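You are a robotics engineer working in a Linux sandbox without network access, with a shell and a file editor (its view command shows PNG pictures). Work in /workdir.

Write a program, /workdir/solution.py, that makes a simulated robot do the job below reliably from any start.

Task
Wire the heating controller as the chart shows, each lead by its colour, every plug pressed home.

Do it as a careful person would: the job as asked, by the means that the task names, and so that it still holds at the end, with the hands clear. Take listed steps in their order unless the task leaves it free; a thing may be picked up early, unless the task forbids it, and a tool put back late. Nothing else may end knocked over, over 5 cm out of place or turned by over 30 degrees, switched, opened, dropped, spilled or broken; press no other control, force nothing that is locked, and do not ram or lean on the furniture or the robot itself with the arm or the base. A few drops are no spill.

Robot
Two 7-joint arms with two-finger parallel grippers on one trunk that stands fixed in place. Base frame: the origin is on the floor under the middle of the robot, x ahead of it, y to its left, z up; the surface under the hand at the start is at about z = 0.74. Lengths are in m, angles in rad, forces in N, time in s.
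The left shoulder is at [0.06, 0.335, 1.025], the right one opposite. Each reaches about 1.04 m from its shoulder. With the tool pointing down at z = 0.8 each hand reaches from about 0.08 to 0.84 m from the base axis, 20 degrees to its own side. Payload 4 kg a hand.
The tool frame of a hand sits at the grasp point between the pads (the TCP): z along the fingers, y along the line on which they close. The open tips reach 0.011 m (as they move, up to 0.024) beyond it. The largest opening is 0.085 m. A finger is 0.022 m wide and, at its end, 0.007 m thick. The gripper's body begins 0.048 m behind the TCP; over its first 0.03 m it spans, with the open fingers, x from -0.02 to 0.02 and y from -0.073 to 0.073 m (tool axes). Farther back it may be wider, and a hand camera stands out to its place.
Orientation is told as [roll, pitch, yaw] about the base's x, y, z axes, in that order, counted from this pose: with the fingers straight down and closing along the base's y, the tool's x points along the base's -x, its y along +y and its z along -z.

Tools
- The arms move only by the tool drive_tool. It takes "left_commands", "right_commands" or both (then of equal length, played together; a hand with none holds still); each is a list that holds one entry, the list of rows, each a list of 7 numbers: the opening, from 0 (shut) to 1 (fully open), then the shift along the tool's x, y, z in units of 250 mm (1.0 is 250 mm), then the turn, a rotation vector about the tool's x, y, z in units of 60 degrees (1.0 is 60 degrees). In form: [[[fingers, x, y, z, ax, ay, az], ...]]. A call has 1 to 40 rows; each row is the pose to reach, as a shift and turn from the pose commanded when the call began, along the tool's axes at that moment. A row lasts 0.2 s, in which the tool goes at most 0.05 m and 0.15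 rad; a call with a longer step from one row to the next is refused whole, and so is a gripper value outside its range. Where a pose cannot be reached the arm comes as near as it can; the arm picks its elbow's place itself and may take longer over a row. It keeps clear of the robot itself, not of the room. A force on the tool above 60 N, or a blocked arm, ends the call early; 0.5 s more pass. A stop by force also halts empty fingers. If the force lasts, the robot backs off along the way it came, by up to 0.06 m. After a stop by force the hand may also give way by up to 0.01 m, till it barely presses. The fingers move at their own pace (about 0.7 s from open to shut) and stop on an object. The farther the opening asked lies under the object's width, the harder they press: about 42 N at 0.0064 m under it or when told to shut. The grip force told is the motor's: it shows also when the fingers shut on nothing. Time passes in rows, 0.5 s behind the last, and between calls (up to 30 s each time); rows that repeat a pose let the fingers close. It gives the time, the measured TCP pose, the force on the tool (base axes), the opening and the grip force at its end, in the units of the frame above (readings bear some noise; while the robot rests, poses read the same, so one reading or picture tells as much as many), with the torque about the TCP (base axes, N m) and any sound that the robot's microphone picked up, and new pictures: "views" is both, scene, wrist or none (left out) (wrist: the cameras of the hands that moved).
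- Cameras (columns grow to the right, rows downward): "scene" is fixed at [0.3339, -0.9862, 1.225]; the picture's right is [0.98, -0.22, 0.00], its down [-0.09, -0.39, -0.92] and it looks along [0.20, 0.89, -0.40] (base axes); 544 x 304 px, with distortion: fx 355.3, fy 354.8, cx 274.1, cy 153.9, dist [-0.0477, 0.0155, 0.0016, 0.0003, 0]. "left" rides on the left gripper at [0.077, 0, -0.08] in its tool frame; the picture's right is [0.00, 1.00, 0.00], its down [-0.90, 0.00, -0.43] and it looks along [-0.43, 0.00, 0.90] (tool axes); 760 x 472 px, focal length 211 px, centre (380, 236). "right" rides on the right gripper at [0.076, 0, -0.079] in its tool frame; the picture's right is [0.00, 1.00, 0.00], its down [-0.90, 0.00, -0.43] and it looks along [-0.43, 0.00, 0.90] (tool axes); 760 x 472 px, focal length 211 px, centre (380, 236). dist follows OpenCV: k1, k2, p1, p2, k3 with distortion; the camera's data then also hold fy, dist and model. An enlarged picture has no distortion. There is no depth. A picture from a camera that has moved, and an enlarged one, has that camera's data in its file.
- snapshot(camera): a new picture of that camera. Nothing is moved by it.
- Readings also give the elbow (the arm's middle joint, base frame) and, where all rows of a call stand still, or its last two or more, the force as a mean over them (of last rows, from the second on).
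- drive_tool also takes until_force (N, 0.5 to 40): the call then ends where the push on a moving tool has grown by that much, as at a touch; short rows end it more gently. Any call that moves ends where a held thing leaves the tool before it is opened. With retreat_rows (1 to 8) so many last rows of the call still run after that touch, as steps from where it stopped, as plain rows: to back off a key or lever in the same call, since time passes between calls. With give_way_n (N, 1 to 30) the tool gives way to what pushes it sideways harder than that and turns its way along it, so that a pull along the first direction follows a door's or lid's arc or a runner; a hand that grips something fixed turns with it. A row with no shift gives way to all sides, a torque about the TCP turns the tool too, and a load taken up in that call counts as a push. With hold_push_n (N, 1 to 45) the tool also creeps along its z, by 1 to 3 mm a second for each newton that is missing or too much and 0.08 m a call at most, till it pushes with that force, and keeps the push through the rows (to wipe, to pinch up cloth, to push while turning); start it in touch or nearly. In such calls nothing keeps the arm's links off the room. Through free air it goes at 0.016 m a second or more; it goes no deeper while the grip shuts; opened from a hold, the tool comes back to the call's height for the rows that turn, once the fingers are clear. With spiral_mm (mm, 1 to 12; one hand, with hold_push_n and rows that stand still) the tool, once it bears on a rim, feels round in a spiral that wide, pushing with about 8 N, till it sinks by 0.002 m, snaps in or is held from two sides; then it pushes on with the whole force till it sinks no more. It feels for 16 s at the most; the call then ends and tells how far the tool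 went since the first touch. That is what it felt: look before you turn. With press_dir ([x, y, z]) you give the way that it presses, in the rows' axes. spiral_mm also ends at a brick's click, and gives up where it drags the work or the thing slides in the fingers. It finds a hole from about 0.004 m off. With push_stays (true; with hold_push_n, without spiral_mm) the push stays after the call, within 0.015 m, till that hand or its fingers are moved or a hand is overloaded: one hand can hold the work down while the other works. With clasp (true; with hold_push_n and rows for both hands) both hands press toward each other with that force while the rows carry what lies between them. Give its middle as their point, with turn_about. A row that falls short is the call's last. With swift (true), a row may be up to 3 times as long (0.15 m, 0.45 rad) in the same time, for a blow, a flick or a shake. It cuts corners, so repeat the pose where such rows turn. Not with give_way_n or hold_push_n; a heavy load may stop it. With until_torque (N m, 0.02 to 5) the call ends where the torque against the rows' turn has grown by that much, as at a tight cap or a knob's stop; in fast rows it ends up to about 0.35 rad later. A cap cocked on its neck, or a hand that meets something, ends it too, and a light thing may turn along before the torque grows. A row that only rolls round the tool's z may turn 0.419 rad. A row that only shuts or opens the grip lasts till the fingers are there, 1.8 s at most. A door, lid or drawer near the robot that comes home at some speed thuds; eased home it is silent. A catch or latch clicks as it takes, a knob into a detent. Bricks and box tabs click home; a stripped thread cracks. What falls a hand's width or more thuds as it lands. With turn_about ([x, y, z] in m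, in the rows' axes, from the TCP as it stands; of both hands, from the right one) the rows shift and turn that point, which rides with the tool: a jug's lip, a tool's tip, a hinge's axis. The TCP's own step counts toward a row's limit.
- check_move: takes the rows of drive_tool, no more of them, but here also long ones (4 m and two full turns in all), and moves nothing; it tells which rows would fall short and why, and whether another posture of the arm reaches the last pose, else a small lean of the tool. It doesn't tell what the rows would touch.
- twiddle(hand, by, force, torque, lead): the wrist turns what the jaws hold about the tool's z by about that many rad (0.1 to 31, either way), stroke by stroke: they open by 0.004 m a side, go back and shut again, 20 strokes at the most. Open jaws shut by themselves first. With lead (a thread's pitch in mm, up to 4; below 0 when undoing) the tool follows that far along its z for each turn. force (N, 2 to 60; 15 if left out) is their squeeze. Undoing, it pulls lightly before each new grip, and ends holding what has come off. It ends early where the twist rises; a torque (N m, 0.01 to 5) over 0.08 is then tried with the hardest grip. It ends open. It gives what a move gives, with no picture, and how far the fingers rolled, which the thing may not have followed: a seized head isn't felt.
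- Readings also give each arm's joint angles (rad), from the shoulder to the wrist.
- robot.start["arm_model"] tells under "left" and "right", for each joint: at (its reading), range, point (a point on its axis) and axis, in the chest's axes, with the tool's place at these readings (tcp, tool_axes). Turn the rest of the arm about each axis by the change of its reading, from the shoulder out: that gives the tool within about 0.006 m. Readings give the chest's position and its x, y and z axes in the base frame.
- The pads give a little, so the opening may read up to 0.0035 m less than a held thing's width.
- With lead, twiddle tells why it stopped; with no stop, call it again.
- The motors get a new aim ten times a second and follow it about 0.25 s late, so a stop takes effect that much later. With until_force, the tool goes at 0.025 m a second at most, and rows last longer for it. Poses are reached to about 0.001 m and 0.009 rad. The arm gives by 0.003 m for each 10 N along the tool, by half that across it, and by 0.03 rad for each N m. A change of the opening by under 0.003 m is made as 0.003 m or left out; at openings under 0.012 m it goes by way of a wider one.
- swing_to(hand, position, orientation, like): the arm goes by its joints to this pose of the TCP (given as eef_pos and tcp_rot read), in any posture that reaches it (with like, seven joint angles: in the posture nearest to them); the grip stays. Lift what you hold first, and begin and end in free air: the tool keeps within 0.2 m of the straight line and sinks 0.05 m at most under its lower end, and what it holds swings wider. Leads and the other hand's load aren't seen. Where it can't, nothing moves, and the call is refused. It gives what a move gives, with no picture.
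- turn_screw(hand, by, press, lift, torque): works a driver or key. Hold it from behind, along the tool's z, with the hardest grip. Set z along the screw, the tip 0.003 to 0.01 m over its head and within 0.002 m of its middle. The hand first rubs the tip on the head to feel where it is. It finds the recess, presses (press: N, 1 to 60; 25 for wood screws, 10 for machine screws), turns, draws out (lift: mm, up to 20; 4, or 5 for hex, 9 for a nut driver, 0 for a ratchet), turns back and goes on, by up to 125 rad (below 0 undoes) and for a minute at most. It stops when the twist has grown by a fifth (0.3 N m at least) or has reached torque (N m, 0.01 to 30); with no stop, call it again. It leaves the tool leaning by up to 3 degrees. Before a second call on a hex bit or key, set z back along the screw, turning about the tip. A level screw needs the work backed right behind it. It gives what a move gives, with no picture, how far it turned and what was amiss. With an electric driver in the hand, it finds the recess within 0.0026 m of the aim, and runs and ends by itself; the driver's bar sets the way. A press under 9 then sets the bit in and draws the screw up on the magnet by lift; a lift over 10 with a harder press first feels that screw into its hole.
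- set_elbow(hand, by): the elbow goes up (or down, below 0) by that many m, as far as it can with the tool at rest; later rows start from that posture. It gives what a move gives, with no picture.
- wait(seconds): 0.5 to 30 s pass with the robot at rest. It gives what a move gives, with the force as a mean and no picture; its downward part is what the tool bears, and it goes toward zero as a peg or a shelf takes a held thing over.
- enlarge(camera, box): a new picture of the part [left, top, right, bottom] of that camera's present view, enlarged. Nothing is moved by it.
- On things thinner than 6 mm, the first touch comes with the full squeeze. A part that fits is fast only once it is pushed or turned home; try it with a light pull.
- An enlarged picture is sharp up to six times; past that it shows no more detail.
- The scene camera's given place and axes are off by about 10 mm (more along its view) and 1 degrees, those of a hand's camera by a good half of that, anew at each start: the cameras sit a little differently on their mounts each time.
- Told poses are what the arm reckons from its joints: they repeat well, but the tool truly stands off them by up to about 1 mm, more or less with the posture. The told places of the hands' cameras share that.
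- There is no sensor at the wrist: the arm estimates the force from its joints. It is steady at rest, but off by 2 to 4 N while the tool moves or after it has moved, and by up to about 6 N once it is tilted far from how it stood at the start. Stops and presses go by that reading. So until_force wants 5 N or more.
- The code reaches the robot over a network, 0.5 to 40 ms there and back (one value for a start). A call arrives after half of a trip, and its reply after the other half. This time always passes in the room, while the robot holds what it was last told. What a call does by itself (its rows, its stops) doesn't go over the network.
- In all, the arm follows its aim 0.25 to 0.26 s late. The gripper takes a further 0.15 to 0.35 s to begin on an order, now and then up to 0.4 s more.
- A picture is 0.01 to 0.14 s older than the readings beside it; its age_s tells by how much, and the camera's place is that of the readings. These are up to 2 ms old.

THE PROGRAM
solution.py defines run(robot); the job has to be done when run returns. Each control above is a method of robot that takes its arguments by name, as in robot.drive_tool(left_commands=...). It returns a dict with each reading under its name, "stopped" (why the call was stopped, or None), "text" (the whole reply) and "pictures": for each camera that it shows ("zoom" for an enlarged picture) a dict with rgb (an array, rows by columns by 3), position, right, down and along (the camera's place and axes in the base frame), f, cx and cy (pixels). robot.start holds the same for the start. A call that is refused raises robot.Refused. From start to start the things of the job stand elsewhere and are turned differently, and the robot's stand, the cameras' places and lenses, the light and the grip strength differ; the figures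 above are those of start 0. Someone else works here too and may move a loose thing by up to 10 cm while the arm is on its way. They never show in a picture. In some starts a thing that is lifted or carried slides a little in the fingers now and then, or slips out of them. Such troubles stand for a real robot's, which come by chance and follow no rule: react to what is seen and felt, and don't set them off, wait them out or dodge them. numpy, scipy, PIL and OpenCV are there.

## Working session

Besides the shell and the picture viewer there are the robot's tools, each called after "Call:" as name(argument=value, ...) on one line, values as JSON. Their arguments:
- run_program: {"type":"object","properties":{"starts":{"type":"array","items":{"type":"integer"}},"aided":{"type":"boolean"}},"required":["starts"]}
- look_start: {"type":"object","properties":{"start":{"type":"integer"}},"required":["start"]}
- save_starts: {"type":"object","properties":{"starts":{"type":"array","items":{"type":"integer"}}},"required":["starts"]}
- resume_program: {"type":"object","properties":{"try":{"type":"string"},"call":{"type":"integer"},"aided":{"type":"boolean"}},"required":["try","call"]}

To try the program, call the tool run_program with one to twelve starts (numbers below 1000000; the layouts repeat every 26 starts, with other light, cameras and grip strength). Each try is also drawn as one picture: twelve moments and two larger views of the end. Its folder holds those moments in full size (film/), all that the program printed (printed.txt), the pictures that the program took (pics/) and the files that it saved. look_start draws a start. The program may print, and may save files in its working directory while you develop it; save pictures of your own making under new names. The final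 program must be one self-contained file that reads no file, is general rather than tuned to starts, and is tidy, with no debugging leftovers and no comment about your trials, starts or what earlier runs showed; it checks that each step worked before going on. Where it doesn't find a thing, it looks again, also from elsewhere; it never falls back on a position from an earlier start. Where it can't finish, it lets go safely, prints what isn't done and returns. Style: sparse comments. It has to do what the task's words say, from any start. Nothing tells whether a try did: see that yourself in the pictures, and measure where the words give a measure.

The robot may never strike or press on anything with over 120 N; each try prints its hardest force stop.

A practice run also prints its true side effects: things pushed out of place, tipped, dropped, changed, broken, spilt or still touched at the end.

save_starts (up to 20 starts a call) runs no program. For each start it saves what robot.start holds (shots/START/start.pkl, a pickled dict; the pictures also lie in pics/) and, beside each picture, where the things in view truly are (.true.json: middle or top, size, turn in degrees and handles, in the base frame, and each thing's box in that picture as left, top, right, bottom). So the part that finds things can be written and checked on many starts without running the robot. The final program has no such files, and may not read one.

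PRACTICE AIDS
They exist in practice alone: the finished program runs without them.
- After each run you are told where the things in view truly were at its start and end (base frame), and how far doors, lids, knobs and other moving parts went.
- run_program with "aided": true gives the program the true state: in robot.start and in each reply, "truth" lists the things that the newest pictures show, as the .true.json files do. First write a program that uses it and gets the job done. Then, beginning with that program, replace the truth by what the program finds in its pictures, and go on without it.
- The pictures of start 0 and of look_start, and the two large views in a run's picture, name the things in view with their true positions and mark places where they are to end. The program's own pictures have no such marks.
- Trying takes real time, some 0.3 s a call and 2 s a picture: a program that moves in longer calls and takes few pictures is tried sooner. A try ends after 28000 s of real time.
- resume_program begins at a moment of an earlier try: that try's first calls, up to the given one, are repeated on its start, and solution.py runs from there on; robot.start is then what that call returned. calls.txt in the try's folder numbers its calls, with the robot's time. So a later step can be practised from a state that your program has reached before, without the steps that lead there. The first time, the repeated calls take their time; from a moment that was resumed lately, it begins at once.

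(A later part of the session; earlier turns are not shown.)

View /workdir/runs/028_start5497/film.png

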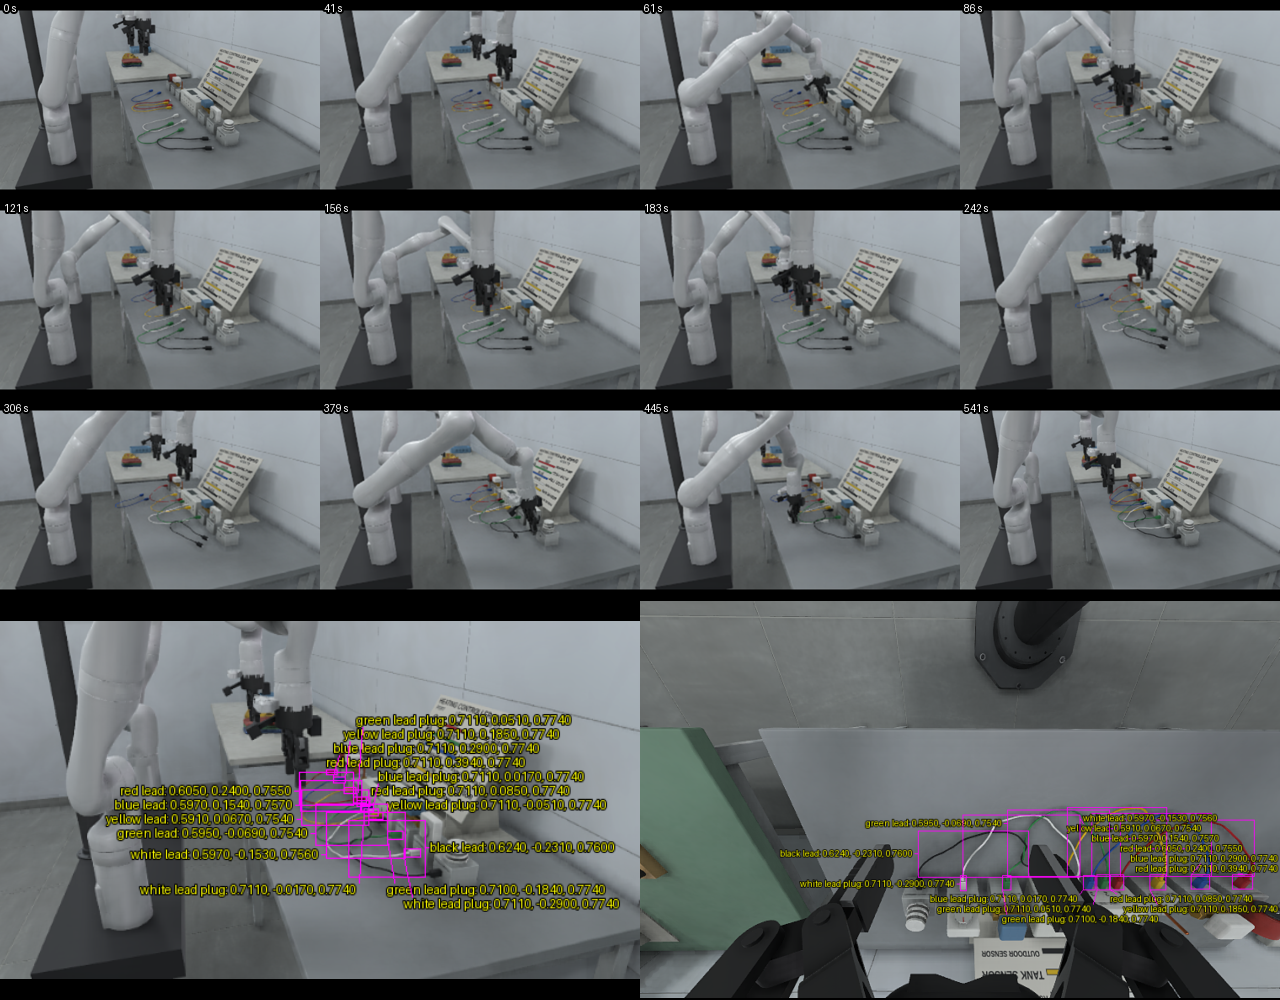

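```bash
cd /workdir; sed -n 500,960p solution.py
```

```text
        self.row, self.scale = row, scale
        height, width = view.rgb.shape[:2]
        corners = row.local(view.cast([[0, 0], [width, 0], [0, height], [width, height]], LYING_Z))[:, :2]
        low = np.maximum(corners.min(0), [-TABLE_DEPTH, -TABLE_HALF_WIDTH])
        high = np.maximum(np.minimum(corners.max(0), [0.0, TABLE_HALF_WIDTH]), low + 0.02)
        camera = Pose(view.camera.p, row.R @ [[0, -1, 0], [-1, 0, 0], [0, 0, -1]])
        self.view = View(None, camera, (view.camera.p[2] - LYING_Z) / scale, np.zeros(2))
        self.view.middle = -self.view.project(row.point([*high, LYING_Z - row.p[2]]))
        rows, columns = ((high - low) / scale).astype(int)
        self.places = np.float32(self.view.cast(np.dstack(np.meshgrid(np.arange(columns), np.arange(rows))), LYING_Z))
        self.view.rgb = sample(view.rgb, view.project(self.places))
        self.valid = view.shows(self.places) & (row.local(self.places)[..., 0] < -0.008)
        shares = colour_shares(cv2.GaussianBlur(self.view.rgb, (0, 0), 0.7), self.backdrop())
        self.shares = {colour: shares[colour] * self.valid for colour in CHART}
        self.masks = {colour: self.long_parts((shares["dark" if colour == "black" else colour] > 0.6) & self.valid)
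                      for colour in CHART}

    def disc(self, radius):
        return cv2.getStructuringElement(cv2.MORPH_ELLIPSE, (2 * round(radius / self.scale) + 1,) * 2)

    def backdrop(self):
        """The bare table's colour at each pixel."""
        rgb = self.view.rgb.astype(np.float32)
        step = max(1, round(0.003 / self.scale))
        small, valid = rgb[::step, ::step], self.valid[::step, ::step]
        table = np.broadcast_to(np.median(small[valid], 0) if valid.any() else 128.0, small.shape)
        for limit in (0.35, 0.2, 0.12):
            ratio = np.log((small + 10) / (table + 10))
            bare = (valid & (np.abs(ratio).max(2) < limit) & (np.ptp(ratio, axis=2) < 0.15)).astype(np.float32)
            spread = 0.03 / (step * self.scale)
            total, weight = (cv2.GaussianBlur(part, (0, 0), spread) for part in (small * bare[..., None], bare))
            table = (total + 1e-3 * table) / (weight[..., None] + 1e-3)
        return cv2.resize(table.astype(np.float32), rgb.shape[1::-1])

    def long_parts(self, mask):
        _, labels, stats, _ = cv2.connectedComponentsWithStats(mask.astype(np.uint8))
        return mask & (np.hypot(stats[:, 2], stats[:, 3]) * self.scale > 0.02)[labels]

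    def other_leads(self, colour):
        return np.uint8(np.any([mask for name, mask in self.masks.items() if name != colour], 0))

    def outline(self, pose, corner, shape):
        mask = np.zeros(shape, np.uint8)
        for points in (BODY, BOOT, STUB):
            pixels = (self.view.project(pose.point(points)) - corner - 0.25) * 16
            cv2.fillConvexPoly(mask, cv2.convexHull(pixels.astype(np.int32)), 255, cv2.LINE_8, 4)
        return mask

    def covered_by(self, pose, margin):
        return cv2.dilate(self.outline(pose, 0, self.valid.shape), self.disc(margin)) > 0

    def leave_out(self, plug):
        self.shares[plug.colour][self.covered_by(plug.pose, 0.004)] = 0

    def window(self, image, place, reach):
        """The part of an image round a place on the table, and the pixel at its corner."""
        half = int(reach / self.scale)
        corner = np.round(self.view.project(place)) - half
        return cv2.warpAffine(image, np.column_stack([np.eye(2), -corner]), (2 * half + 1,) * 2), corner

    def cord_support(self, colour, unhidden, pose):
        """How clearly a cord of that colour leaves a plug there, from 0 to 1."""
        along = np.arange(0.002, 0.04, 0.002)
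        bends = np.linspace(-0.9, 0.9, 13)[:, None] * (0.3 + along / 0.04)
        steps = -0.002 * np.stack([np.cos(bends), np.sin(bends), 0 * bends], -1)
        line = [BOOT_END, 0, 0] + np.cumsum(steps, 1)
        aside = 2.75 * np.cross(steps, UP)
        pixels = self.view.project(pose.point([line, line + aside, line - aside]))
        middle, left, right = sample(self.shares[colour], pixels)
        seen = sample(unhidden, pixels[0])
        ridge = np.clip(1.3 * (middle - np.minimum(left, right)), 0, 1)
        return np.max(((ridge * seen).sum(1) + 1.5) / (seen.sum(1) + 3))

    def filled(self, gain, pose):
        """How well the gain fills the outline of a plug, from -1 to 1."""
        part, corner = self.window(gain, pose.p, 0.04)
        return cv2.mean(part, self.outline(pose, corner, part.shape))[0]

    def guesses(self, gain):
        """The lying poses, a few for each heading, that fit the thick patches of a colour."""
        thick = cv2.GaussianBlur(np.clip(gain, -0.5, 1), (0, 0), 0.004 / self.scale)
        for _ in range(4):
            _, peak, _, (column, row) = cv2.minMaxLoc(thick)
            if peak < 0.3:
                return
            cv2.circle(thick, (column, row), int(0.02 / self.scale), 0, -1)
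            place = self.places[row, column]
            wide, wide_corner = self.window(gain, place, 0.06)
            part, corner = self.window(gain, place, 0.04)
            for yaw in rad(np.arange(0, 360, 12)):
                outline = self.outline(Pose(place, facing(yaw)), corner, part.shape)
                fills = cv2.matchTemplate(wide, np.float32(outline / outline.sum()), cv2.TM_CCORR)
                for _ in range(3):
                    _, fill, _, pixel = cv2.minMaxLoc(fills)
                    cv2.circle(fills, pixel, int(0.007 / self.scale), 0, -1)
                    if fill > 0.4 * peak:
                        shift = pixel + wide_corner - corner
                        yield Pose(self.view.cast(shift + [column, row], LYING_Z), facing(yaw)), fill

    def refined(self, gain, pose):
        part, corner = self.window(gain, pose.p, 0.05)

        def moved(values):
            return Pose(pose.p + [values[0] * 0.001, values[1] * 0.001, 0], facing(pose.yaw + values[2] / 25))

        def loss(values):
            return -cv2.mean(part, self.outline(moved(values), corner, part.shape))[0] + 0.001 * values @ values

        return moved(minimize(loss, np.zeros(3), method="Nelder-Mead", options={
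            "initial_simplex": np.vstack([np.zeros(3), 1.5 * np.eye(3)]), "xatol": 0.1, "fatol": np.inf}).x)

    def plugs(self, colour):
        """The two likeliest loose plugs of that colour, as far as there are any."""
        unhidden = np.float32(self.valid & (cv2.dilate(self.other_leads(colour), self.disc(0.001)) == 0))
        gain = (2 * self.shares[colour] - 1) * unhidden

        def rated(pose, fill):
            return Plug(colour, pose, fill * (0.3 + 0.7 * self.cord_support(colour, unhidden, pose)))

        def worth(pair):
            return sum(plug.quality for plug in pair) - 0.1 * overlap(*(plug.pose for plug in pair)) / 0.002

        options = sorted(itertools.starmap(rated, self.guesses(gain)), key=lambda plug: -plug.quality)
        options = [plug for plug in options[:60] if plug.quality > 0.15]
        pairs = [(one, other) for one in options[:12] for other in options if overlap(one.pose, other.pose) < 0.004]
        chosen = max(pairs, key=worth, default=options[:1])
        found = []
        for plug in chosen:
            rest = gain.copy()
            for other in set(chosen) - {plug}:
                rest[self.covered_by(other.pose, 0) & ~self.covered_by(plug.pose, 0)] = -0.5
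            pose = self.refined(rest, plug.pose)
            found.append(rated(pose, self.filled(rest, pose)))
        return [plug for plug in found if plug.quality > 0.2]

    def strangers(self, plug, radius=0.0):
        """Points of the cords and other plugs that are thicker than that radius, in this plug's frame."""
        masks = {**self.masks, plug.colour: self.masks[plug.colour] & ~self.covered_by(plug.pose, 0.004)}
        thick = [cv2.morphologyEx(np.uint8(mask), cv2.MORPH_OPEN, self.disc(radius)) for mask in masks.values()]
        return plug.pose.local(self.places[np.any(thick, 0)])

    def cord_from(self, plug, length):
        """Follows the cord back from a plug, under other cords too; the points are 5 mm apart."""
        points, heading = [plug.pose.point([BOOT_END, 0, 0])], plug.pose.yaw + np.pi
        layers = np.float32(np.dstack([self.masks[plug.colour], self.other_leads(plug.colour)]))
        layers = cv2.GaussianBlur(layers, (0, 0), 0.0012 / self.scale)
        bends = rad(np.arange(-30, 31, 3))
        hidden = 0
        while 0.005 * len(points) < length and hidden < 12:
            ways = np.column_stack([np.cos(heading + bends), np.sin(heading + bends), 0 * bends])
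            ahead = points[-1] + ways[:, None] * np.linspace(0.004, 0.016, 5)[:, None]
            own, others = (sample(layers, self.view.project(ahead)) * self.view.shows(ahead)[..., None]).mean(1).T
            best = np.argmax(own + 0.25 * others - 0.4 * bends ** 2)
            if own[best] + 0.4 * others[best] < 0.12:
                break
            hidden = hidden + 1 if own[best] < 0.12 else 0
            heading += bends[best]
            points.append(points[-1] + 0.005 * ways[best])
        return np.array(points[:len(points) - hidden])

    def leads_on(self, plug, cord):
        """The other leads that lie on a plug or its cord, each with how far behind the boot it first does so."""
        line = polyline([plug.pose.point([HALF_LENGTH - 0.003, 0, 0]), *cord], 0.001)
        aside = np.cross(np.gradient(line, axis=0), UP)
        own = sample(self.shares[plug.colour], self.view.project([line - 1.3 * aside, line, line + 1.3 * aside]))
        leads = {}
        for colour, mask in self.masks.items():
            hides = (own.max(0) < 0.5) & (sample(np.float32(mask), self.view.project(line)) > 0.5)
            if colour != plug.colour and hides.sum() > 1:
                first = np.argmax(hides)
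                leads[colour] = 0.001 * (first + np.argmin([*hides[first:], False]) + 3) - HALF_LENGTH + BOOT_END
        return leads


def plug_edges(view, pose):
    """Points on the edges that a plug shows from behind, with their outward normals, both in the plug's frame."""
    eye = pose.local(view.camera.p)
    points, normals, nearer = [], [], []
    for part in (STUB, BOOT, BODY):
        flat = view.project(pose.point(part)).astype(np.float32)
        loop = cv2.convexHull(flat, returnPoints=False).ravel()
        loop = np.r_[loop, loop[0]]
        along = np.r_[0, np.cumsum(np.linalg.norm(np.diff(flat[loop], axis=0), axis=1))]
        marks = np.arange(0, along[-1], 0.0006 * view.f / view.depth(pose.p))
        line = np.column_stack([np.interp(marks, along, values) for values in part[loop].T])
        outward = np.cross(np.gradient(line, axis=0), line - eye)
        outward *= (np.sign(np.sum(outward * (line - part.mean(0)), 1)) / np.linalg.norm(outward, axis=1))[:, None]
        shown = np.array([all(cv2.pointPolygonTest(hull, pixel, False) < 0 for hull in nearer)
                          for pixel in view.project(pose.point(line)).tolist()])
        shown &= line[:, 0] > BOOT_END - 0.003
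        points.append(line[shown])
        normals.append(outward[shown])
        nearer.append(flat[loop])
    return np.vstack(points), np.vstack(normals)


class EdgeFit:
    """Fits a plug's pose to the edges in a close picture.

    Offsets from the expected pose are rows of x, y, z in mm and yaw, pitch in degrees, about a pivot on its axis.
    """

    def __init__(self, view, colour, expected, pivot=0.0):
        self.view, self.colour, self.expected = view, colour, expected
        self.pivot = np.array([pivot, 0.0, 0.0])
        self.pixel = view.depth(expected.p) / view.f
        rgb = cv2.GaussianBlur(view.rgb.astype(np.float32), (0, 0), 1.0)
        light = np.log(rgb.mean(2) + 10)
        tints = rgb.reshape(-1, 3)[::7] + 10
        tints = tints / tints.mean(1, keepdims=True)
        neutral = 128 * np.median(tints[np.ptp(tints, axis=1) <= np.percentile(np.ptp(tints, axis=1), 60)], 0)
        self.layers = np.dstack([light, colour_shares(rgb, neutral)[colour]]).astype(np.float32)

    def placed(self, offsets):
        axes = Rotation.from_euler("yz", offsets[..., [4, 3]] * [-1, 1], degrees=True).as_matrix()
        origin = offsets[..., :3] * 0.001 + self.pivot - axes @ self.pivot
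        return self.expected.point(origin), self.expected.R @ axes

    def scores(self, offsets, edges, layers, reach):
        origins, axes = self.placed(offsets)
        sides = np.vstack([edges[0] - reach * edges[1], edges[0] + reach * edges[1]])
        values = sample(layers, self.view.project(origins[:, None] + sides @ axes.transpose(0, 2, 1)))
        light, share = np.moveaxis(np.subtract(*np.split(values, 2, axis=1)), 2, 0)
        if self.colour in HUES:
            evidence = 0.7 * np.tanh(share / 0.5) + 0.3 * np.tanh(np.abs(light) / 0.25)
        else:
            light = light if self.colour == "white" else -light
            evidence = np.tanh(np.maximum(light, -0.4 * light) / 0.25)
        weights = 0.4 + np.abs(edges[1][:, [0, 2]]).max(1)
        return evidence @ weights / weights.sum()

    def best(self, guesses, spread):
        """The best pose near any of the guesses, with its offsets and its score; spread is the offsets' usual size."""
        def penalty(offsets):
            return 0.012 * np.log1p((offsets / spread) ** 2).sum(-1)

        coarse = cv2.GaussianBlur(self.layers, (0, 0), 0.0003 / self.pixel)
        fine = cv2.GaussianBlur(self.layers, (0, 0), 0.00012 / self.pixel)
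        ranked = []
        for pitch in np.unique(guesses[:, 4]):
            group = guesses[guesses[:, 4] == pitch]
            edges = plug_edges(self.view, Pose(*self.placed(group.mean(0))))
            scores = self.scores(group, edges, coarse, 0.0005) - penalty(group)
            ranked += [(scores[k], group[k]) for k in np.argsort(-scores)[:1]]
        results = []
        for _, offsets in sorted(ranked, key=lambda entry: -entry[0])[:4]:
            for layers, reach, size in ((coarse, 0.0005, 1.0), (fine, 0.00025, 0.5)):
                edges = plug_edges(self.view, Pose(*self.placed(offsets)))
                simplex = offsets + np.vstack([np.zeros(5), np.diag([1, 0.5, 1, 1, 2]) * size])
                result = minimize(lambda v: penalty(v) - self.scores(v[None], edges, layers, reach)[0], offsets,
                                  method="Nelder-Mead",
                                  options={"initial_simplex": simplex, "xatol": 0.05, "fatol": 1e-3})
                offsets = result.x
            results.append((-result.fun, offsets))
        score, offsets = max(results, key=lambda result: result[0])
        return Pose(*self.placed(offsets)), offsets, score + penalty(offsets)


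def held_plug(view, colour, expected):
    """Where the plug is between the fingers: it may have slid and turned in their plane."""
    sight = expected.local(view.camera.p) * [1, 0, 1]
    sight /= np.linalg.norm(sight)
    across = np.cross(sight, [0, 1, 0])
    guesses = np.array([[*(a * across + d * sight + [0, y, 0]), 0, pitch] for pitch in range(-24, 25, 3)
                        for a in np.arange(-8, 8.1, 0.5) for d in range(-8, 9, 2) for y in (-0.6, 0, 0.6)])
    return EdgeFit(view, colour, expected).best(guesses, np.array([1.0, 0.5, 0.7, 0.5, 1.5]))


def gaps(points, others):
    """Each point's level distance to the nearest of the others."""
    if not len(others):
        return np.ones(len(points))
    return cKDTree(np.asarray(others)[:, :2]).query(np.asarray(points)[:, :2])[0]


def nearness(points, others, reach, sharpness=3):
    """From 1 where the two touch to 0 where they are much farther apart than reach."""
    return 1 / (1 + (gaps(points, others).min() / reach) ** sharpness)


class Scene:
    """What lies on the table: the loose plug meant for each socket, its cord, and the leads on top of that."""

    def __init__(self, maps, homes):
        self.maps, self.homes = maps, homes
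        sides = [(table, table.row.local(table.places)[..., 1] * sign > -0.01) for table, sign in zip(maps, (1, -1))]
        self.points = {colour: np.vstack([table.places[table.masks[colour] & side] for table, side in sides])
                       for colour in CHART}
        self.plugs, self.views, self.cords, self.on_top, self.routes = {}, {}, {}, {}, {}

    def add(self, socket, plug, table, cord):
        home = self.homes[socket]
        self.plugs[socket], self.views[socket], self.cords[socket] = plug, table.view, cord
        self.on_top[socket] = table.leads_on(plug, cord)
        self.routes[socket] = polyline([plug.pose.p, home.point([-0.05, 0, 0]), home.p], 0.003)

    def add_seen(self, socket, plug):
        table = min(self.maps, key=lambda table: gaps([plug.pose.p], [table.view.camera.p])[0])
        self.add(socket, plug, table, table.cord_from(plug, 0.25))

    def add_unseen(self, socket, partner):
        """Follows the cord from the lead's other plug and supposes the missing one beyond where it ends."""
        traces = [(table, table.cord_from(partner, CORD_LENGTH)) for table in self.maps]
        table, cord = max(traces, key=lambda trace: len(trace[1]))
        if len(cord) >= 10:
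            cord = table.view.cast(table.view.project(cord[::-1]), LYING_Z)
            onward = facing(np.arctan2(*(cord[0] - cord[3])[1::-1]))
            boot = cord[0] + (CORD_LENGTH - 0.005 * (len(cord) - 1)) * onward[:, 0]
            plug = Plug(partner.colour, Pose(boot - BOOT_END * onward[:, 0], onward), 0.0)
            self.add(socket, plug, table, polyline([boot, *cord], 0.005))

    def snags(self, socket, reach=0.1):
        """The leads on top, up to so far behind the plug, that it would hook or drag along on its way."""
        return {colour: behind for colour, behind in self.on_top[socket].items()
                if behind < (reach if gaps(self.routes[socket], self.points[colour]).min() < 0.005 else 0.012)}


def cord_line(left, right):
    """About how a cord lies between a lead's left and right plug."""
    ends = [plug.point([[BOOT_END, 0, 0], [BOOT_END - 0.05, 0, 0]])[:, :2] for plug in (left, right)]
    chord = ends[1][0] - ends[0][0]
    aside = np.array([chord[1], -chord[0]]) / (np.linalg.norm(chord) + 1e-9)
    t = np.linspace(0, 1, 60)[:, None]
    blend = np.array([1, 4, 6, 4, 1]) * t ** np.arange(5) * (1 - t) ** np.arange(5)[::-1]
    for bulge in np.arange(0, 0.6, 0.01):
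        line = blend @ np.vstack([ends[0], ends[0][0] + chord / 2 + bulge * aside, ends[1][::-1]])
        if np.linalg.norm(np.diff(line, axis=0), axis=1).sum() > CORD_LENGTH:
            break
    return line


class Planner:
    """Orders the loose plugs so that as few as possible are under or beside a cord when their turn comes."""

    def __init__(self, scene, failures):
        self.scene, self.homes, self.failures = scene, scene.homes, failures
        self.covers = {}
        self.rests = {frozenset(): 0.0}

    def place(self, socket, loose):
        return self.scene.plugs[socket].pose if socket in loose else self.homes[socket]

    def cover(self, socket, colour, loose):
        """The trouble that a lead, with these of its plugs still loose, gives in wiring a socket."""
        scene = self.scene
        body = scene.plugs[socket].pose.point(np.outer([-0.016, -0.005, 0.005, 0.016], [1, 0, 0]))
        ends = sorted(CHART[colour], key=SOCKETS.get, reverse=True)
        line = cord_line(*(self.place(end, loose) for end in ends))
        raised = line[gaps(line, [self.homes[end].p for end in ends if end not in loose]) < RAISED_REACH]
        cost = 2 * nearness(body, raised, 0.027, 6)
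        cost += sum(0.7 * nearness(body, [scene.plugs[end].pose.p], 0.024, 6) for end in loose - {socket})
        if colour == COLOUR_AT[socket]:
            return cost + (len(loose) == 1) * nearness(body, np.split(line, 2)[socket == ends[0]], 0.028)
        if loose != set(ends) & set(scene.plugs):
            cord = scene.cords[socket]
            hooked = np.mean([nearness(cord[:count], line, 0.015) for count in (10, 24, 40)])
            hooked *= nearness(scene.routes[socket], line, 0.012)
            return cost + max(nearness(np.vstack([body, cord[:2]]), line, 0.022), hooked)
        if colour in scene.snags(socket):
            return cost + 1 + 0.2 * len(loose)
        if colour in scene.on_top[socket]:
            cost += 0.12 * len(loose) + sum(colour in scene.snags(socket, reach) for reach in (0.15, 0.25)) / 3
        return cost + 0.4 * nearness(body, scene.points[colour], 0.011, 4)

    def cost(self, socket, loose):
        """The trouble of wiring this socket now and the other loose ones after it."""
        cost = 0.0
        for colour, ends in CHART.items():
            state = socket, colour, loose.intersection(ends)
            if state not in self.covers:
                self.covers[state] = self.cover(*state)
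            cost += self.covers[state]
        for partner in loose.intersection(CHART[COLOUR_AT[socket]]) - {socket}:
            cost += 0.8 * np.linalg.norm(self.homes[socket].p - self.scene.plugs[socket].pose.p)
            cost += 6 * max(0, np.linalg.norm(self.homes[socket].p - self.scene.plugs[partner].pose.p) - 0.3)
        rest = loose - {socket}
        if rest not in self.rests:
            self.rests[rest] = min(self.cost(following, rest) for following in rest)
        return cost + 1.01 * self.rests[rest]

    def next_socket(self):
        loose = frozenset(self.scene.plugs)
        return min(sorted(loose), key=lambda socket: self.cost(socket, loose) + 0.3 * self.failures[socket] ** 2)


def pinch_at(place, yaw, tilt, clearance):
    """The hand's pose with its fingertips that far over the table, either side of a place."""
    tool = tool_at([*place[:2], TABLE_Z + clearance + FINGER_HALF * np.sin(tilt)], yaw, tilt)
    return tool.shifted(-FINGER_REACH * tool.R[:, 2])


def level_hold(tilt, clearance, ahead=0.0):
    """The pose in the hand of a plug that lay flat and was taken so far ahead of its middle."""
    return pinch_at([ahead, 0], 0, tilt, clearance).inverse() @ Pose(LYING_Z * UP, np.eye(3))


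def within(points, ahead, aside):
    """The points in a range along x and a range to either side of it."""
    x, y = points[:, 0], np.abs(points[:, 1])
    return points[(x > ahead[0]) & (x < ahead[1]) & (y >= aside[0]) & (y < aside[1])]


def any_within(points, ahead, aside):
    return len(within(points, ahead, aside)) > 15


def hand_for(y):
    return "left" if y > 0 else "right"


def other_than(hand):
    return "right" if hand == "left" else "left"


class Job:
    PLUG_OPENING = 0.021
    CORD_OPENING = 0.013
    TILTS = rad([15, 25, 30])
    CARRY_Z = TABLE_Z + 0.07
    STAND_OFF = 0.022
    # The rim of the fingers, their links, the gripper's body and its camera, in the tool frame.
    HAND = np.array([[x, y * side, z] for side in (-1, 1) for x, y, z in (
        (-0.011, 0.019, 0.0245), (0.011, 0.019, 0.0245), (-0.014, 0.05, -0.015), (0.014, 0.05, -0.015),
        (-0.02, 0.07, -0.05), (0.02, 0.07, -0.05), (-0.045, 0.04, -0.1), (0.105, 0.045, -0.07))])

    def __init__(self, rig):
        self.rig = rig
        self.row = None
        self.seated = set()
        self.unsure = set()
        self.failures = collections.Counter()
        self.vain_tugs = []

    def home(self, socket, out=0.0):
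        """A plug's pose in that socket, or so far out of it."""
        return self.row @ Pose(np.array([-HALF_LENGTH - out, SOCKETS[socket], 0.0]), np.eye(3))

    def clear_of_row(self, tool):
        x, _, z = self.row.local(tool.point(self.HAND)).T
        return bool(np.all(x < np.where(z < 0.09, 0.001, 0.06)))

    def parked(self, hand):
        return tool_at([0.42, 0.52 * HANDS[hand], 1.0])

    def can_go(self, hand, *path):
        rig, other = self.rig, other_than(hand)
        paths = {hand: [rig.aim[hand], *path], other: [self.parked(other)]}
        return all(map(self.clear_of_row, path)) and rig.reaches(paths)

    def approach(self, hand, pose, opening=PLUG_OPENING):
        """Takes one hand over its work and the other out of the way."""
        rig, other = self.rig, other_than(hand)
        rig.opening[hand] = opening
        above = pose.shifted(max(0.0, min(0.93, rig.aim[hand].p[2]) - pose.p[2]) * np.array([-0.5, 0, 1]))
        stop = rig.drive({hand: [rig.aim[hand]] * 2 + [above, pose], other: [self.parked(other)]}, dwell=2)
        if stop or np.linalg.norm(rig.pose(hand).p - pose.p) > 0.004:
            raise Trouble("the hand did not get to its place")

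    def lower(self, hand, pose):
        """Comes straight down to a pose, ready to stop at a touch. Returns by how much it stayed above."""
        rig = self.rig
```

```bash
cd /workdir; sed -n 960,1400p solution.py
```

```text
        rig = self.rig
        rig.move(hand, pose.shifted(0.05 * UP), step=0.02, dwell=1)
        rig.move(hand, pose, step=0.005, until_force=8, touching=True)
        return rig.pose(hand).p[2] - pose.p[2]

    def let_go(self):
        rig = self.rig
        for hand in HANDS:
            if rig.pose(hand).p[2] < 0.89:
                if rig.opening[hand] == 0:
                    rig.grip(hand, self.CORD_OPENING if rig.width(hand) < 0.008 else self.PLUG_OPENING)
                rig.move(hand, rig.aim[hand].shifted(0.045 * UP), step=0.015)
                rig.move(hand, rig.aim[hand].shifted([-0.02, 0, max(0.01, 0.92 - rig.aim[hand].p[2])]))

    # Looking

    def hover_both(self, x, y, z):
        self.rig.opening = dict.fromkeys(HANDS, FULL_OPENING)
        self.rig.drive({hand: [self.row @ tool_at([x, y * sign, z])] for hand, sign in HANDS.items()}, dwell=2)

    def table_map(self, view, scale):
        table = TableMap(view, self.row, scale)
        for socket in self.seated:
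            table.leave_out(Plug(COLOUR_AT[socket], self.home(socket)))
        return table

    def overview(self):
        """Looks over the table, from other places too while a plug is missing."""
        maps, found = [], {colour: [] for colour in CHART}
        for x, y, z in ((-0.125, 0.24, 0.245), (-0.17, 0.14, 0.22), (-0.06, 0.33, 0.22), (-0.04, 0.12, 0.2),
                        (-0.21, 0.33, 0.25)):
            self.hover_both(x, y, z)
            for hand in HANDS:
                maps.append(self.table_map(self.rig.look(hand, 1.75, place=(0.5, 0)), 0.001))
                for colour, ends in CHART.items():
                    if not self.seated.issuperset(ends):
                        found[colour] = distinct(found[colour] + maps[-1].plugs(colour))[:len(set(ends) - self.seated)]
            clear = sum(plug.quality > 0.35 for plugs in found.values() for plug in plugs)
            if clear + len(self.seated) == len(SOCKETS):
                break
        scene = Scene(maps, {socket: self.home(socket) for socket in SOCKETS})
        for colour, ends in CHART.items():
            orders = itertools.permutations(sorted(set(ends) - self.seated))
            plugs = min((dict(zip(order, found[colour])) for order in orders), key=lambda plugs: sum(
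                (self.row.local(plug.pose.p)[1] - SOCKETS[socket]) ** 2 for socket, plug in plugs.items()))
            known = {end: Plug(colour, self.home(end)) for end in self.seated.intersection(ends)} | plugs
            for socket, other in (ends, ends[::-1]):
                if socket in plugs:
                    scene.add_seen(socket, plugs[socket])
                # A faint plug that keeps giving trouble may be no more than a crossing of cords.
                doubted = socket in plugs and plugs[socket].quality < 0.45 and self.failures[socket] % 4 == 2
                if (doubted or socket not in known) and other in known:
                    scene.add_unseen(socket, known[other])
        return scene

    def inspect(self):
        """Looks at each plug in its socket. Returns those that may not be home, with how far they seem out."""
        rig = self.rig
        guesses = np.array([[x, y, 0, 0, 0] for x in np.arange(-9, 2.1, 0.5) for y in (-0.7, 0, 0.7)])
        depths = {hand: {} for hand in HANDS}
        for side, inner in ((0.34, False), (0.125, True)):
            self.hover_both(-0.01, side, 0.146)
            for socket in sorted(self.seated):
                if (abs(SOCKETS[socket]) < 0.24) == inner:
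                    hand = hand_for(SOCKETS[socket])
                    view = rig.look(hand, 6, self.home(socket, 0.006).p)
                    fit = EdgeFit(view, COLOUR_AT[socket], self.home(socket), HALF_LENGTH)
                    _, offsets, score = fit.best(guesses, np.array([3.0, 0.5, 0.15, 1.5, 0.7]))
                    if score > 0.3:
                        depths[hand][socket] = 0.001 * offsets[0]
        doubtful = dict.fromkeys(self.seated.difference(*depths.values()), 0.0)
        for seen in depths.values():
            # A camera's own error shifts all the plugs that it sees alike.
            usual = np.clip(np.median([*seen.values(), 0.0]), 0, 0.0015)
            outs = {socket: usual - depth for socket, depth in seen.items()}
            doubtful.update({socket: min(out, 0.009) for socket, out in outs.items() if out > 0.0007})
        return doubtful

    # Picking

    def choose_grasp(self, plug, socket):
        middle = (plug.pose.p[1] + self.home(socket).p[1]) / 2
        for tilt in self.TILTS:
            for hand in sorted(HANDS, key=lambda hand: -HANDS[hand] * middle):
                grasp = pinch_at(plug.pose.p, plug.pose.yaw, tilt, 0.001)
                pressed = self.home(socket) @ level_hold(tilt, 0.001).inverse()
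                if self.can_go(hand, grasp.shifted(0.1 * UP), grasp, grasp.shifted(0.06 * UP),
                               pressed.shifted(0.04 * UP), pressed):
                    return hand, tilt
        raise Blocked("no hand can take the plug where it lies")

    def close_look(self, hand, tilt, plug):
        """Hovers over the plug till it is seen where it was expected."""
        for _ in range(3):
            hover = pinch_at(plug.pose.p, plug.pose.yaw, tilt, 0.1)
            if not self.clear_of_row(hover.shifted(-0.1 * UP)):
                break
            self.approach(hand, hover)
            table = self.table_map(self.rig.look(hand, 4.5, plug.pose.p), 0.0004)
            options = [(np.linalg.norm(seen.pose.p - plug.pose.p), seen) for seen in table.plugs(plug.colour)]
            off, seen = min(options, key=lambda option: option[0], default=(np.inf, plug))
            turned = abs(wrap(seen.pose.yaw - plug.pose.yaw))
            if off > 0.04 or turned > rad(45):
                break
            if off < 0.008 and turned < rad(10):
                return seen, table
            plug = seen
        raise Trouble("the plug is not where it was seen")

    def under_cord(self, plug, table):
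        """Whether a cord lies on the plug, or hangs where the fingers would come down."""
        strangers = table.strangers(plug)
        if any_within(strangers, (-0.015, 0.018), (0, 0.0068)) and any_within(strangers, (-0.011, 0.015), (0, 0.006)):
            return True
        for socket in self.seated:
            cord = table.places[table.masks[COLOUR_AT[socket]] & ~table.covered_by(plug.pose, 0.004)]
            raised = cord[gaps(cord, [self.home(socket).p]) < RAISED_REACH - 0.02]
            if any_within(plug.pose.local(raised), (-0.012, 0.024), (0, 0.022)):
                return True
        return False

    def free_part(self, plug, tilt, table):
        """How far ahead of the plug's middle the fingers find room between it and other plugs, or None."""
        neighbours = table.strangers(plug, 0.004)
        for ahead in (0.0, -0.003, -0.006, -0.009, 0.004, 0.008, 0.012, 0.016):
            if (not any_within(neighbours, (ahead - 0.0135, ahead + 0.0135), (0, 0.0195))
                    and self.clear_of_row(pinch_at(plug.pose.point([ahead, 0, 0]), plug.pose.yaw, tilt, 0))):
                return ahead
        return None

    def pick(self, hand, tilt, plug, ahead, table):
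        """Takes the plug by its sides and lifts it. Returns its pose in the hand."""
        rig = self.rig
        strangers = table.strangers(plug)
        clearance = 0.0048 if any_within(strangers, (ahead - 0.017, ahead + 0.017), (0.006, 0.024)) else 0.0015
        grasp = pinch_at(plug.pose.point([ahead, 0, 0]), plug.pose.yaw, tilt, clearance)
        short = self.lower(hand, grasp)
        if short + clearance > 0.0085:
            raise Blocked("the fingers met something beside the plug")
        rig.grip(hand, 0)
        held = level_hold(tilt, clearance + rig.pose(hand).p[2] - grasp.p[2], ahead)
        if rig.width(hand) < 0.0132:
            raise Trouble("the fingers missed the plug")
        if rig.width(hand) > 0.0165:
            raise Blocked("the fingers did not shut on the plug alone")
        if any_within(strangers, (0.013, 0.028), (0, 0.004)):
            rig.move(hand, rig.aim[hand].shifted(-0.025 * plug.pose.R[:, 0] + 0.002 * UP), step=0.01)
        self.carry(hand, rig.aim[hand].shifted((self.CARRY_Z - LYING_Z) * UP))
        return held

    def carry(self, hand, *path, step=0.02, **options):
        stop = self.rig.move(hand, *path, step=step, dwell=1, **options)
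        if self.rig.width(hand) < 0.012:
            raise Moved("the plug slipped out of the fingers")
        if stop:
            raise Blocked("the plug was held back on its way")

    def astray(self, place):
        """How far a place is outside the part of the table where plugs are easy to take."""
        x, y, _ = self.row.local(place)
        return max(0.0, 0.07 - TABLE_DEPTH - x, x + 0.08, abs(y) - 0.48)

    def slack(self, colour, place):
        """How much cord is left over between the lead's seated plug, if any, and a place."""
        anchors = [self.home(end).point([BOOT_END, 0, 0]) for end in self.seated.intersection(CHART[colour])]
        return CORD_LENGTH - gaps([place], anchors)[0] if anchors else np.inf

    def set_down(self, hand, pose, held):
        rig = self.rig
        down = pose.shifted(0.003 * UP) @ held.inverse()
        up = rig.aim[hand].shifted([-0.02, 0, max(0.0, self.CARRY_Z - (rig.aim[hand] @ held).p[2])])
        rig.move(hand, up, down.shifted((self.CARRY_Z - LYING_Z) * UP), step=0.02)
        self.lower(hand, down)

    def open_place(self, hand, plug, held, scene):
        """Where to lay a held plug so that there is room round it."""
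        everything = cKDTree(np.vstack(list(scene.points.values())))
        options = []
        for way, length in itertools.product(rad(np.arange(0, 360, 20)), (0.04, 0.06, 0.08, 0.1)):
            pose = Pose(plug.pose.p + length * facing(way)[:, 0], facing(np.clip(plug.pose.yaw, -0.6, 0.6)))
            if not self.astray(pose.p) and self.slack(plug.colour, pose.p) > 0.08:
                room = everything.query(pose.point(np.outer([-0.012, 0.012], [1, 0, 0])))[0].min()
                options.append((min(room, 0.035) - 0.05 * length + 0.005 * np.cos(way - plug.pose.yaw), pose))
        for _, pose in sorted(options, key=lambda option: -option[0])[:8]:
            if self.can_go(hand, pose @ held.inverse()):
                return pose
        return plug.pose

    def best_pull(self, plug, grasp, length, others, snags):
        """The worth and the shift of the pull, on the cord that far from the plug, that frees it best."""
        options = []
        for way, far in itertools.product(rad(np.arange(0, 360, 15)), (0.04, 0.06, 0.08, 0.1, 0.12, 0.15)):
            heading = facing(way)[:, 0]
            end = grasp.shifted(far * heading)
            line = (plug.pose.p - end.p) * [1, 1, 0]
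            drawn = np.linalg.norm(line) - length
            if (drawn < 0.025 or self.row.local(end.p)[0] < 0.01 - TABLE_DEPTH
                    or self.slack(plug.colour, end.p) < length + 0.015 or not self.clear_of_row(end)):
                continue
            trailing = Pose(plug.pose.p - drawn * line / np.linalg.norm(line), facing(np.arctan2(line[1], line[0])))
            room = min(others.query(trailing.point(np.outer([-0.015, 0, 0.015], [1, 0, 0])))[0].min(), 0.035)
            path = np.outer(np.arange(0.008, far + 0.01, 0.004), heading) + [*grasp.p[:2], LYING_Z]
            passage = min(others.query(path)[0].min(), 0.016)
            swing = 0.01 * wrap(trailing.yaw - plug.pose.yaw) ** 2 + 0.003 * trailing.yaw ** 2
            behind = np.arange(0, length + PIN_TIP, 0.004)
            caught = snags.query(trailing.point(np.outer(PIN_TIP - behind, [1, 0, 0])))[0] < 0.005
            undone = 0.03 * caught.any() + 0.8 * behind[caught].max(initial=0) + 2 * self.astray(trailing.p)
            options.append((room + 8 * passage - 0.05 * far - swing - undone, far * heading))
        return max(options, key=lambda option: option[0], default=(None, None))

    def tugs(self, socket, scene):
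        """The ways to draw a plug into the open by its cord, the best first: the hand's pose and its shift."""
        plug, cord, view = scene.plugs[socket], scene.cords[socket], scene.views[socket]
        own = scene.points[plug.colour]
        shown = gaps(cord, own) < 0.004
        own = own[gaps(own, np.vstack([cord, plug.pose.point(np.outer([-0.015, 0, 0.015], [1, 0, 0]))])) > 0.012]
        strangers = np.vstack([np.zeros(3), *{**scene.points, plug.colour: own}.values()])
        behind = scene.snags(socket)
        snags = cKDTree(np.vstack([np.zeros(3), *(scene.points[colour] for colour in behind)]))
        options = []
        for index in range(3 + int(max([0, *behind.values()]) / 0.005), len(cord) - 2):
            along = (cord[index - 1] - cord[index + 1]) / 0.01
            # Pushed across the part of itself that turns back, the cord would make a loop.
            returning = cord[index + 1:][np.diff(cord[index:], axis=0) @ along > -0.0015]
            others = cKDTree(np.vstack([strangers, returning]))
            along *= 1 if along[0] > -0.2 else -1
            place = view.cast(view.project(cord[index]), TABLE_Z + CORD_RADIUS)
            grasp = pinch_at(place, np.arctan2(along[1], along[0]), 0, 0.0005)
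            worth, shift = self.best_pull(plug, grasp, 0.005 * index - BOOT_END, others, snags)
            if shift is not None and shown[index] and self.clear_of_row(grasp):
                room = others.query(cord[index - 2:index + 3])[0].min()
                worth += 8 * min(room, 0.015) + min(room, 0.022) - 0.0007 * index
                worth -= np.clip(0.12 - 4 * gaps(self.vain_tugs, [place]), 0, None).sum() if self.vain_tugs else 0
                options.append((worth, grasp, shift))
        return [option[1:] for option in sorted(options, key=lambda option: -option[0])]

    def pull_free(self, socket, scene):
        rig, plug = self.rig, scene.plugs[socket]
        for grasp, shift in self.tugs(socket, scene):
            hand = hand_for(grasp.p[1] + shift[1] / 2)
            if self.can_go(hand, grasp.shifted(0.1 * UP), grasp, grasp.shifted(shift)):
                break
        else:
            raise Trouble("the cord cannot be taken either")
        spot = Pose(np.array([*grasp.p[:2], LYING_Z]), grasp.R @ TOOL_DOWN)
        self.vain_tugs.append(spot.p)
        self.approach(hand, grasp.shifted(0.1 * UP), self.CORD_OPENING)
        table = self.table_map(rig.look(hand, 4.5, spot.p), 0.0004)
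        cord = within(spot.local(table.places[table.masks[plug.colour]]), (-0.008, 0.008), (0, 0.009))
        if len(cord) < 100:
            raise Trouble("the cord is not where it was seen")
        grasp = grasp.shifted(np.median(cord[:, 1]) * spot.R[:, 1])
        if self.lower(hand, grasp) > 0.003:
            raise Trouble("the fingers met something beside the cord")
        rig.grip(hand, 0)
        if not 0.001 < rig.width(hand) < 0.0075:
            raise Trouble("the fingers did not shut on the cord alone")
        # Raised by its cord the plug dips its nose, so that a cord on top slides over it and does not jam behind it.
        rig.move(hand, grasp.shifted(0.03 * UP), step=0.006)
        path = grasp.shifted(shift + 0.03 * UP), grasp.shifted(shift + 0.012 * UP)
        if not rig.move(hand, *path, step=0.004, until_force=6.5 if self.failures[socket] < 3 else 16):
            self.vain_tugs.pop()

    # Plugging in

    def check_hold(self, hand, colour, held):
        """The plug's pose in the hand if the camera makes it out; small differences from the felt one are noise."""
        expected = self.rig.pose(hand) @ held
        seen, offsets, score = held_plug(self.rig.look(hand, 6, expected.p), colour, expected)
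        tip = expected.local(seen.point([PIN_TIP, 0, 0])) - [PIN_TIP, 0, 0]
        if score < 0.3:
            return None
        if abs(tip[0]) < 0.002 and abs(tip[2]) < 0.0015 and abs(offsets[4]) < 2.5:
            return held
        return held @ Pose(offsets[:3] * [0.001, 0, 0.001], facing(0, rad(offsets[4])))

    def press(self, hand, socket, held, aside=(0.0, 0.0), entered=False):
        """Pushes the plug at its socket, with a wiggle if it binds. Returns whether it went home.

        A plug that has entered the socket before may go home without a snap.
        """
        rig = self.rig
        heard = len(rig.sounds)
        mouth = Pose(np.array([HALF_LENGTH, 0, 0]), np.eye(3))

        def push(beyond, pitch=0.0):
            aim = self.home(socket) @ mouth @ Pose(np.array([beyond, *aside]), facing(0, rad(pitch))) @ mouth.inverse()
            stop = rig.move(hand, aim @ held.inverse(), step=0.003, dwell=1, touching=True)
            out = -self.home(socket).local((rig.pose(hand) @ held).p)[0]
            return np.inf if stop or rig.width(hand) < 0.012 else out

        def snapped():
            return "snap" in rig.sounds[heard:]

        out = push(0.0)
        if out < 0.0078 or snapped():
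            out = push(0.011)
            for pitch in (5, -5):
                if 0.0015 < out < 0.0078 and not snapped():
                    out = push(0.011, pitch)
        rig.relax(hand)
        return out < 0.004 if snapped() else entered and out < 0.0015

    def insert(self, hand, socket, held, pull):
        """Carries the plug to its socket, pulling on the cords no harder than that, and presses it in."""
        rig = self.rig
        before = self.home(socket, self.STAND_OFF) @ held.inverse()
        above = before.shifted((self.CARRY_Z - self.row.p[2]) * UP)
        self.carry(hand, above.shifted(-0.03 * self.row.R[:, 0]), above, step=0.025, until_force=pull)
        self.carry(hand, before, step=0.012)
        for misses, aside in enumerate(np.array([(0, 0), (0, 0), (0, -2.5), (0, 2.5), (2.5, 0), (-2.5, 0)]) * 0.001):
            seen = self.check_hold(hand, COLOUR_AT[socket], held)
            held = seen or held
            pressed = self.home(socket) @ held.inverse()
            if (misses and not seen) or not self.clear_of_row(pressed) or not rig.reaches({hand: [pressed]}):
                raise Trouble("the plug sits too askew in the fingers")
            before = self.home(socket, self.STAND_OFF) @ held.inverse()
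            self.carry(hand, before.shifted(self.row.R @ [0.008, *aside]), step=0.008)
            if self.press(hand, socket, held, aside):
                return
            self.carry(hand, rig.pose(hand).shifted(-0.016 * self.row.R[:, 0]), before, step=0.005)
        raise Trouble("the plug does not go into its socket")

    def wire(self, socket, scene):
        """Takes a loose plug to its socket. Where freeing it has not helped, it is tried as it lies."""
        as_it_lies = self.failures[socket] % 6 == 5
        if not scene.plugs[socket].quality:
            raise Blocked("the plug is not to be seen")
        if scene.snags(socket) and not as_it_lies:
            raise Blocked("its cord runs under another lead")
        hand, tilt = self.choose_grasp(scene.plugs[socket], socket)
        plug, table = self.close_look(hand, tilt, scene.plugs[socket])
        ahead = self.free_part(plug, tilt, table)
        if not as_it_lies:
            if self.under_cord(plug, table):
                raise Blocked("the plug is under a cord")
            if ahead is None:
                raise Blocked("another plug lies against it")
        ahead = ahead or 0.0
        held = self.pick(hand, tilt, plug, ahead, table)
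        if ahead > 0:
            self.set_down(hand, self.open_place(hand, plug, held, scene), held)
            raise Moved("it could be taken by its front only, and was laid in the open")
        try:
            self.insert(hand, socket, held, 16 if as_it_lies else 8)
        except Blocked:
            self.set_down(hand, plug.pose, held)
            raise
        except Trouble:
            if self.rig.width(hand) > 0.012:
                nearby = self.home(socket, 0.13).shifted((LYING_Z - self.row.p[2]) * UP)
                self.set_down(hand, self.open_place(hand, Plug(plug.colour, nearby), held, scene), held)
            raise
        self.seated.add(socket)

    def press_again(self, socket, out):
        """Feels for the plug in a socket and presses it home; an empty socket is to be wired anew."""
        rig = self.rig
        held = level_hold(self.TILTS[0], 0.003)
        grasp = self.home(socket, out) @ held.inverse()
        hand = hand_for(grasp.p[1])
        for opening in (self.PLUG_OPENING, 0.035):
            self.approach(hand, grasp.shifted(0.1 * UP), opening)
            if self.lower(hand, grasp) < 0.005:
                break
            self.let_go()
        else:
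            raise Trouble("the fingers met something beside the socket")
        rig.grip(hand, 0)
        if rig.width(hand) < 0.012:
            self.seated.remove(socket)
        elif not self.press(hand, socket, held, entered=True):
            raise Trouble("the plug does not go home")

    def attempt(self, socket, step, *arguments):
        """Runs a step and leaves the hands open and raised. Returns the trouble it met, or None."""
        try:
            step(socket, *arguments)
        except (Trouble, self.rig.robot.Refused) as trouble:
            print(f"{COLOUR_AT[socket]} plug, {socket}: {trouble}")
            return trouble
        finally:
            self.let_go()
        return None

    def wire_loose(self):
        while len(self.seated) < len(SOCKETS) and self.failures.total() < 40:
            scene = self.overview()
            if not scene.plugs:
                return
            planner = Planner(scene, self.failures)
            socket = planner.next_socket()
            self.rig.sounds = ""
            trouble = self.attempt(socket, self.wire, scene)
            if trouble:
                self.failures[socket] += 1
                if isinstance(trouble, Blocked) or (self.failures[socket] % 2 == 0 and not isinstance(trouble, Moved)):
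                    self.attempt(socket, self.pull_free, scene)
            if "pop" in self.rig.sounds and len(self.seated) < len(SOCKETS):
                self.secure()

    def secure(self):
        """Presses home whatever has worked loose. Returns whether all seated plugs were found home."""
        doubtful = self.inspect()
        self.unsure = {socket for socket, out in sorted(doubtful.items())
                       if self.attempt(socket, self.press_again, out)}
        return not doubtful

    def run(self):
        rig = self.rig
        rig.drive({hand: [tool_at([0.42, 0.3 * sign, 1.0])] for hand, sign in HANDS.items()}, dwell=1)
        for hand in HANDS:
            rig.flip_wrist(hand)
        self.row = Survey(rig).run()
        for _ in range(4):
            self.wire_loose()
            if self.secure() and len(self.seated) == len(SOCKETS):
                break

    def withdraw(self):
        self.let_go()
        self.rig.opening = dict.fromkeys(HANDS, FULL_OPENING)
        self.rig.drive({hand: [self.rig.aim[hand].shifted(0.05 * UP), tool_at([0.42, 0.3 * sign, 1.0])]
                        for hand, sign in HANDS.items()})


def run(robot):
    job = Job(Rig(robot))
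    try:
        job.run()
    except (Trouble, robot.Refused) as trouble:
        print("Stopped:", trouble)
    job.withdraw()
    missing = [f"{COLOUR_AT[socket]} plug to {socket}" for socket in SOCKETS if socket not in job.seated - job.unsure]
    print("Not done: " + ", ".join(missing) if missing else "All twelve plugs are home.")
```

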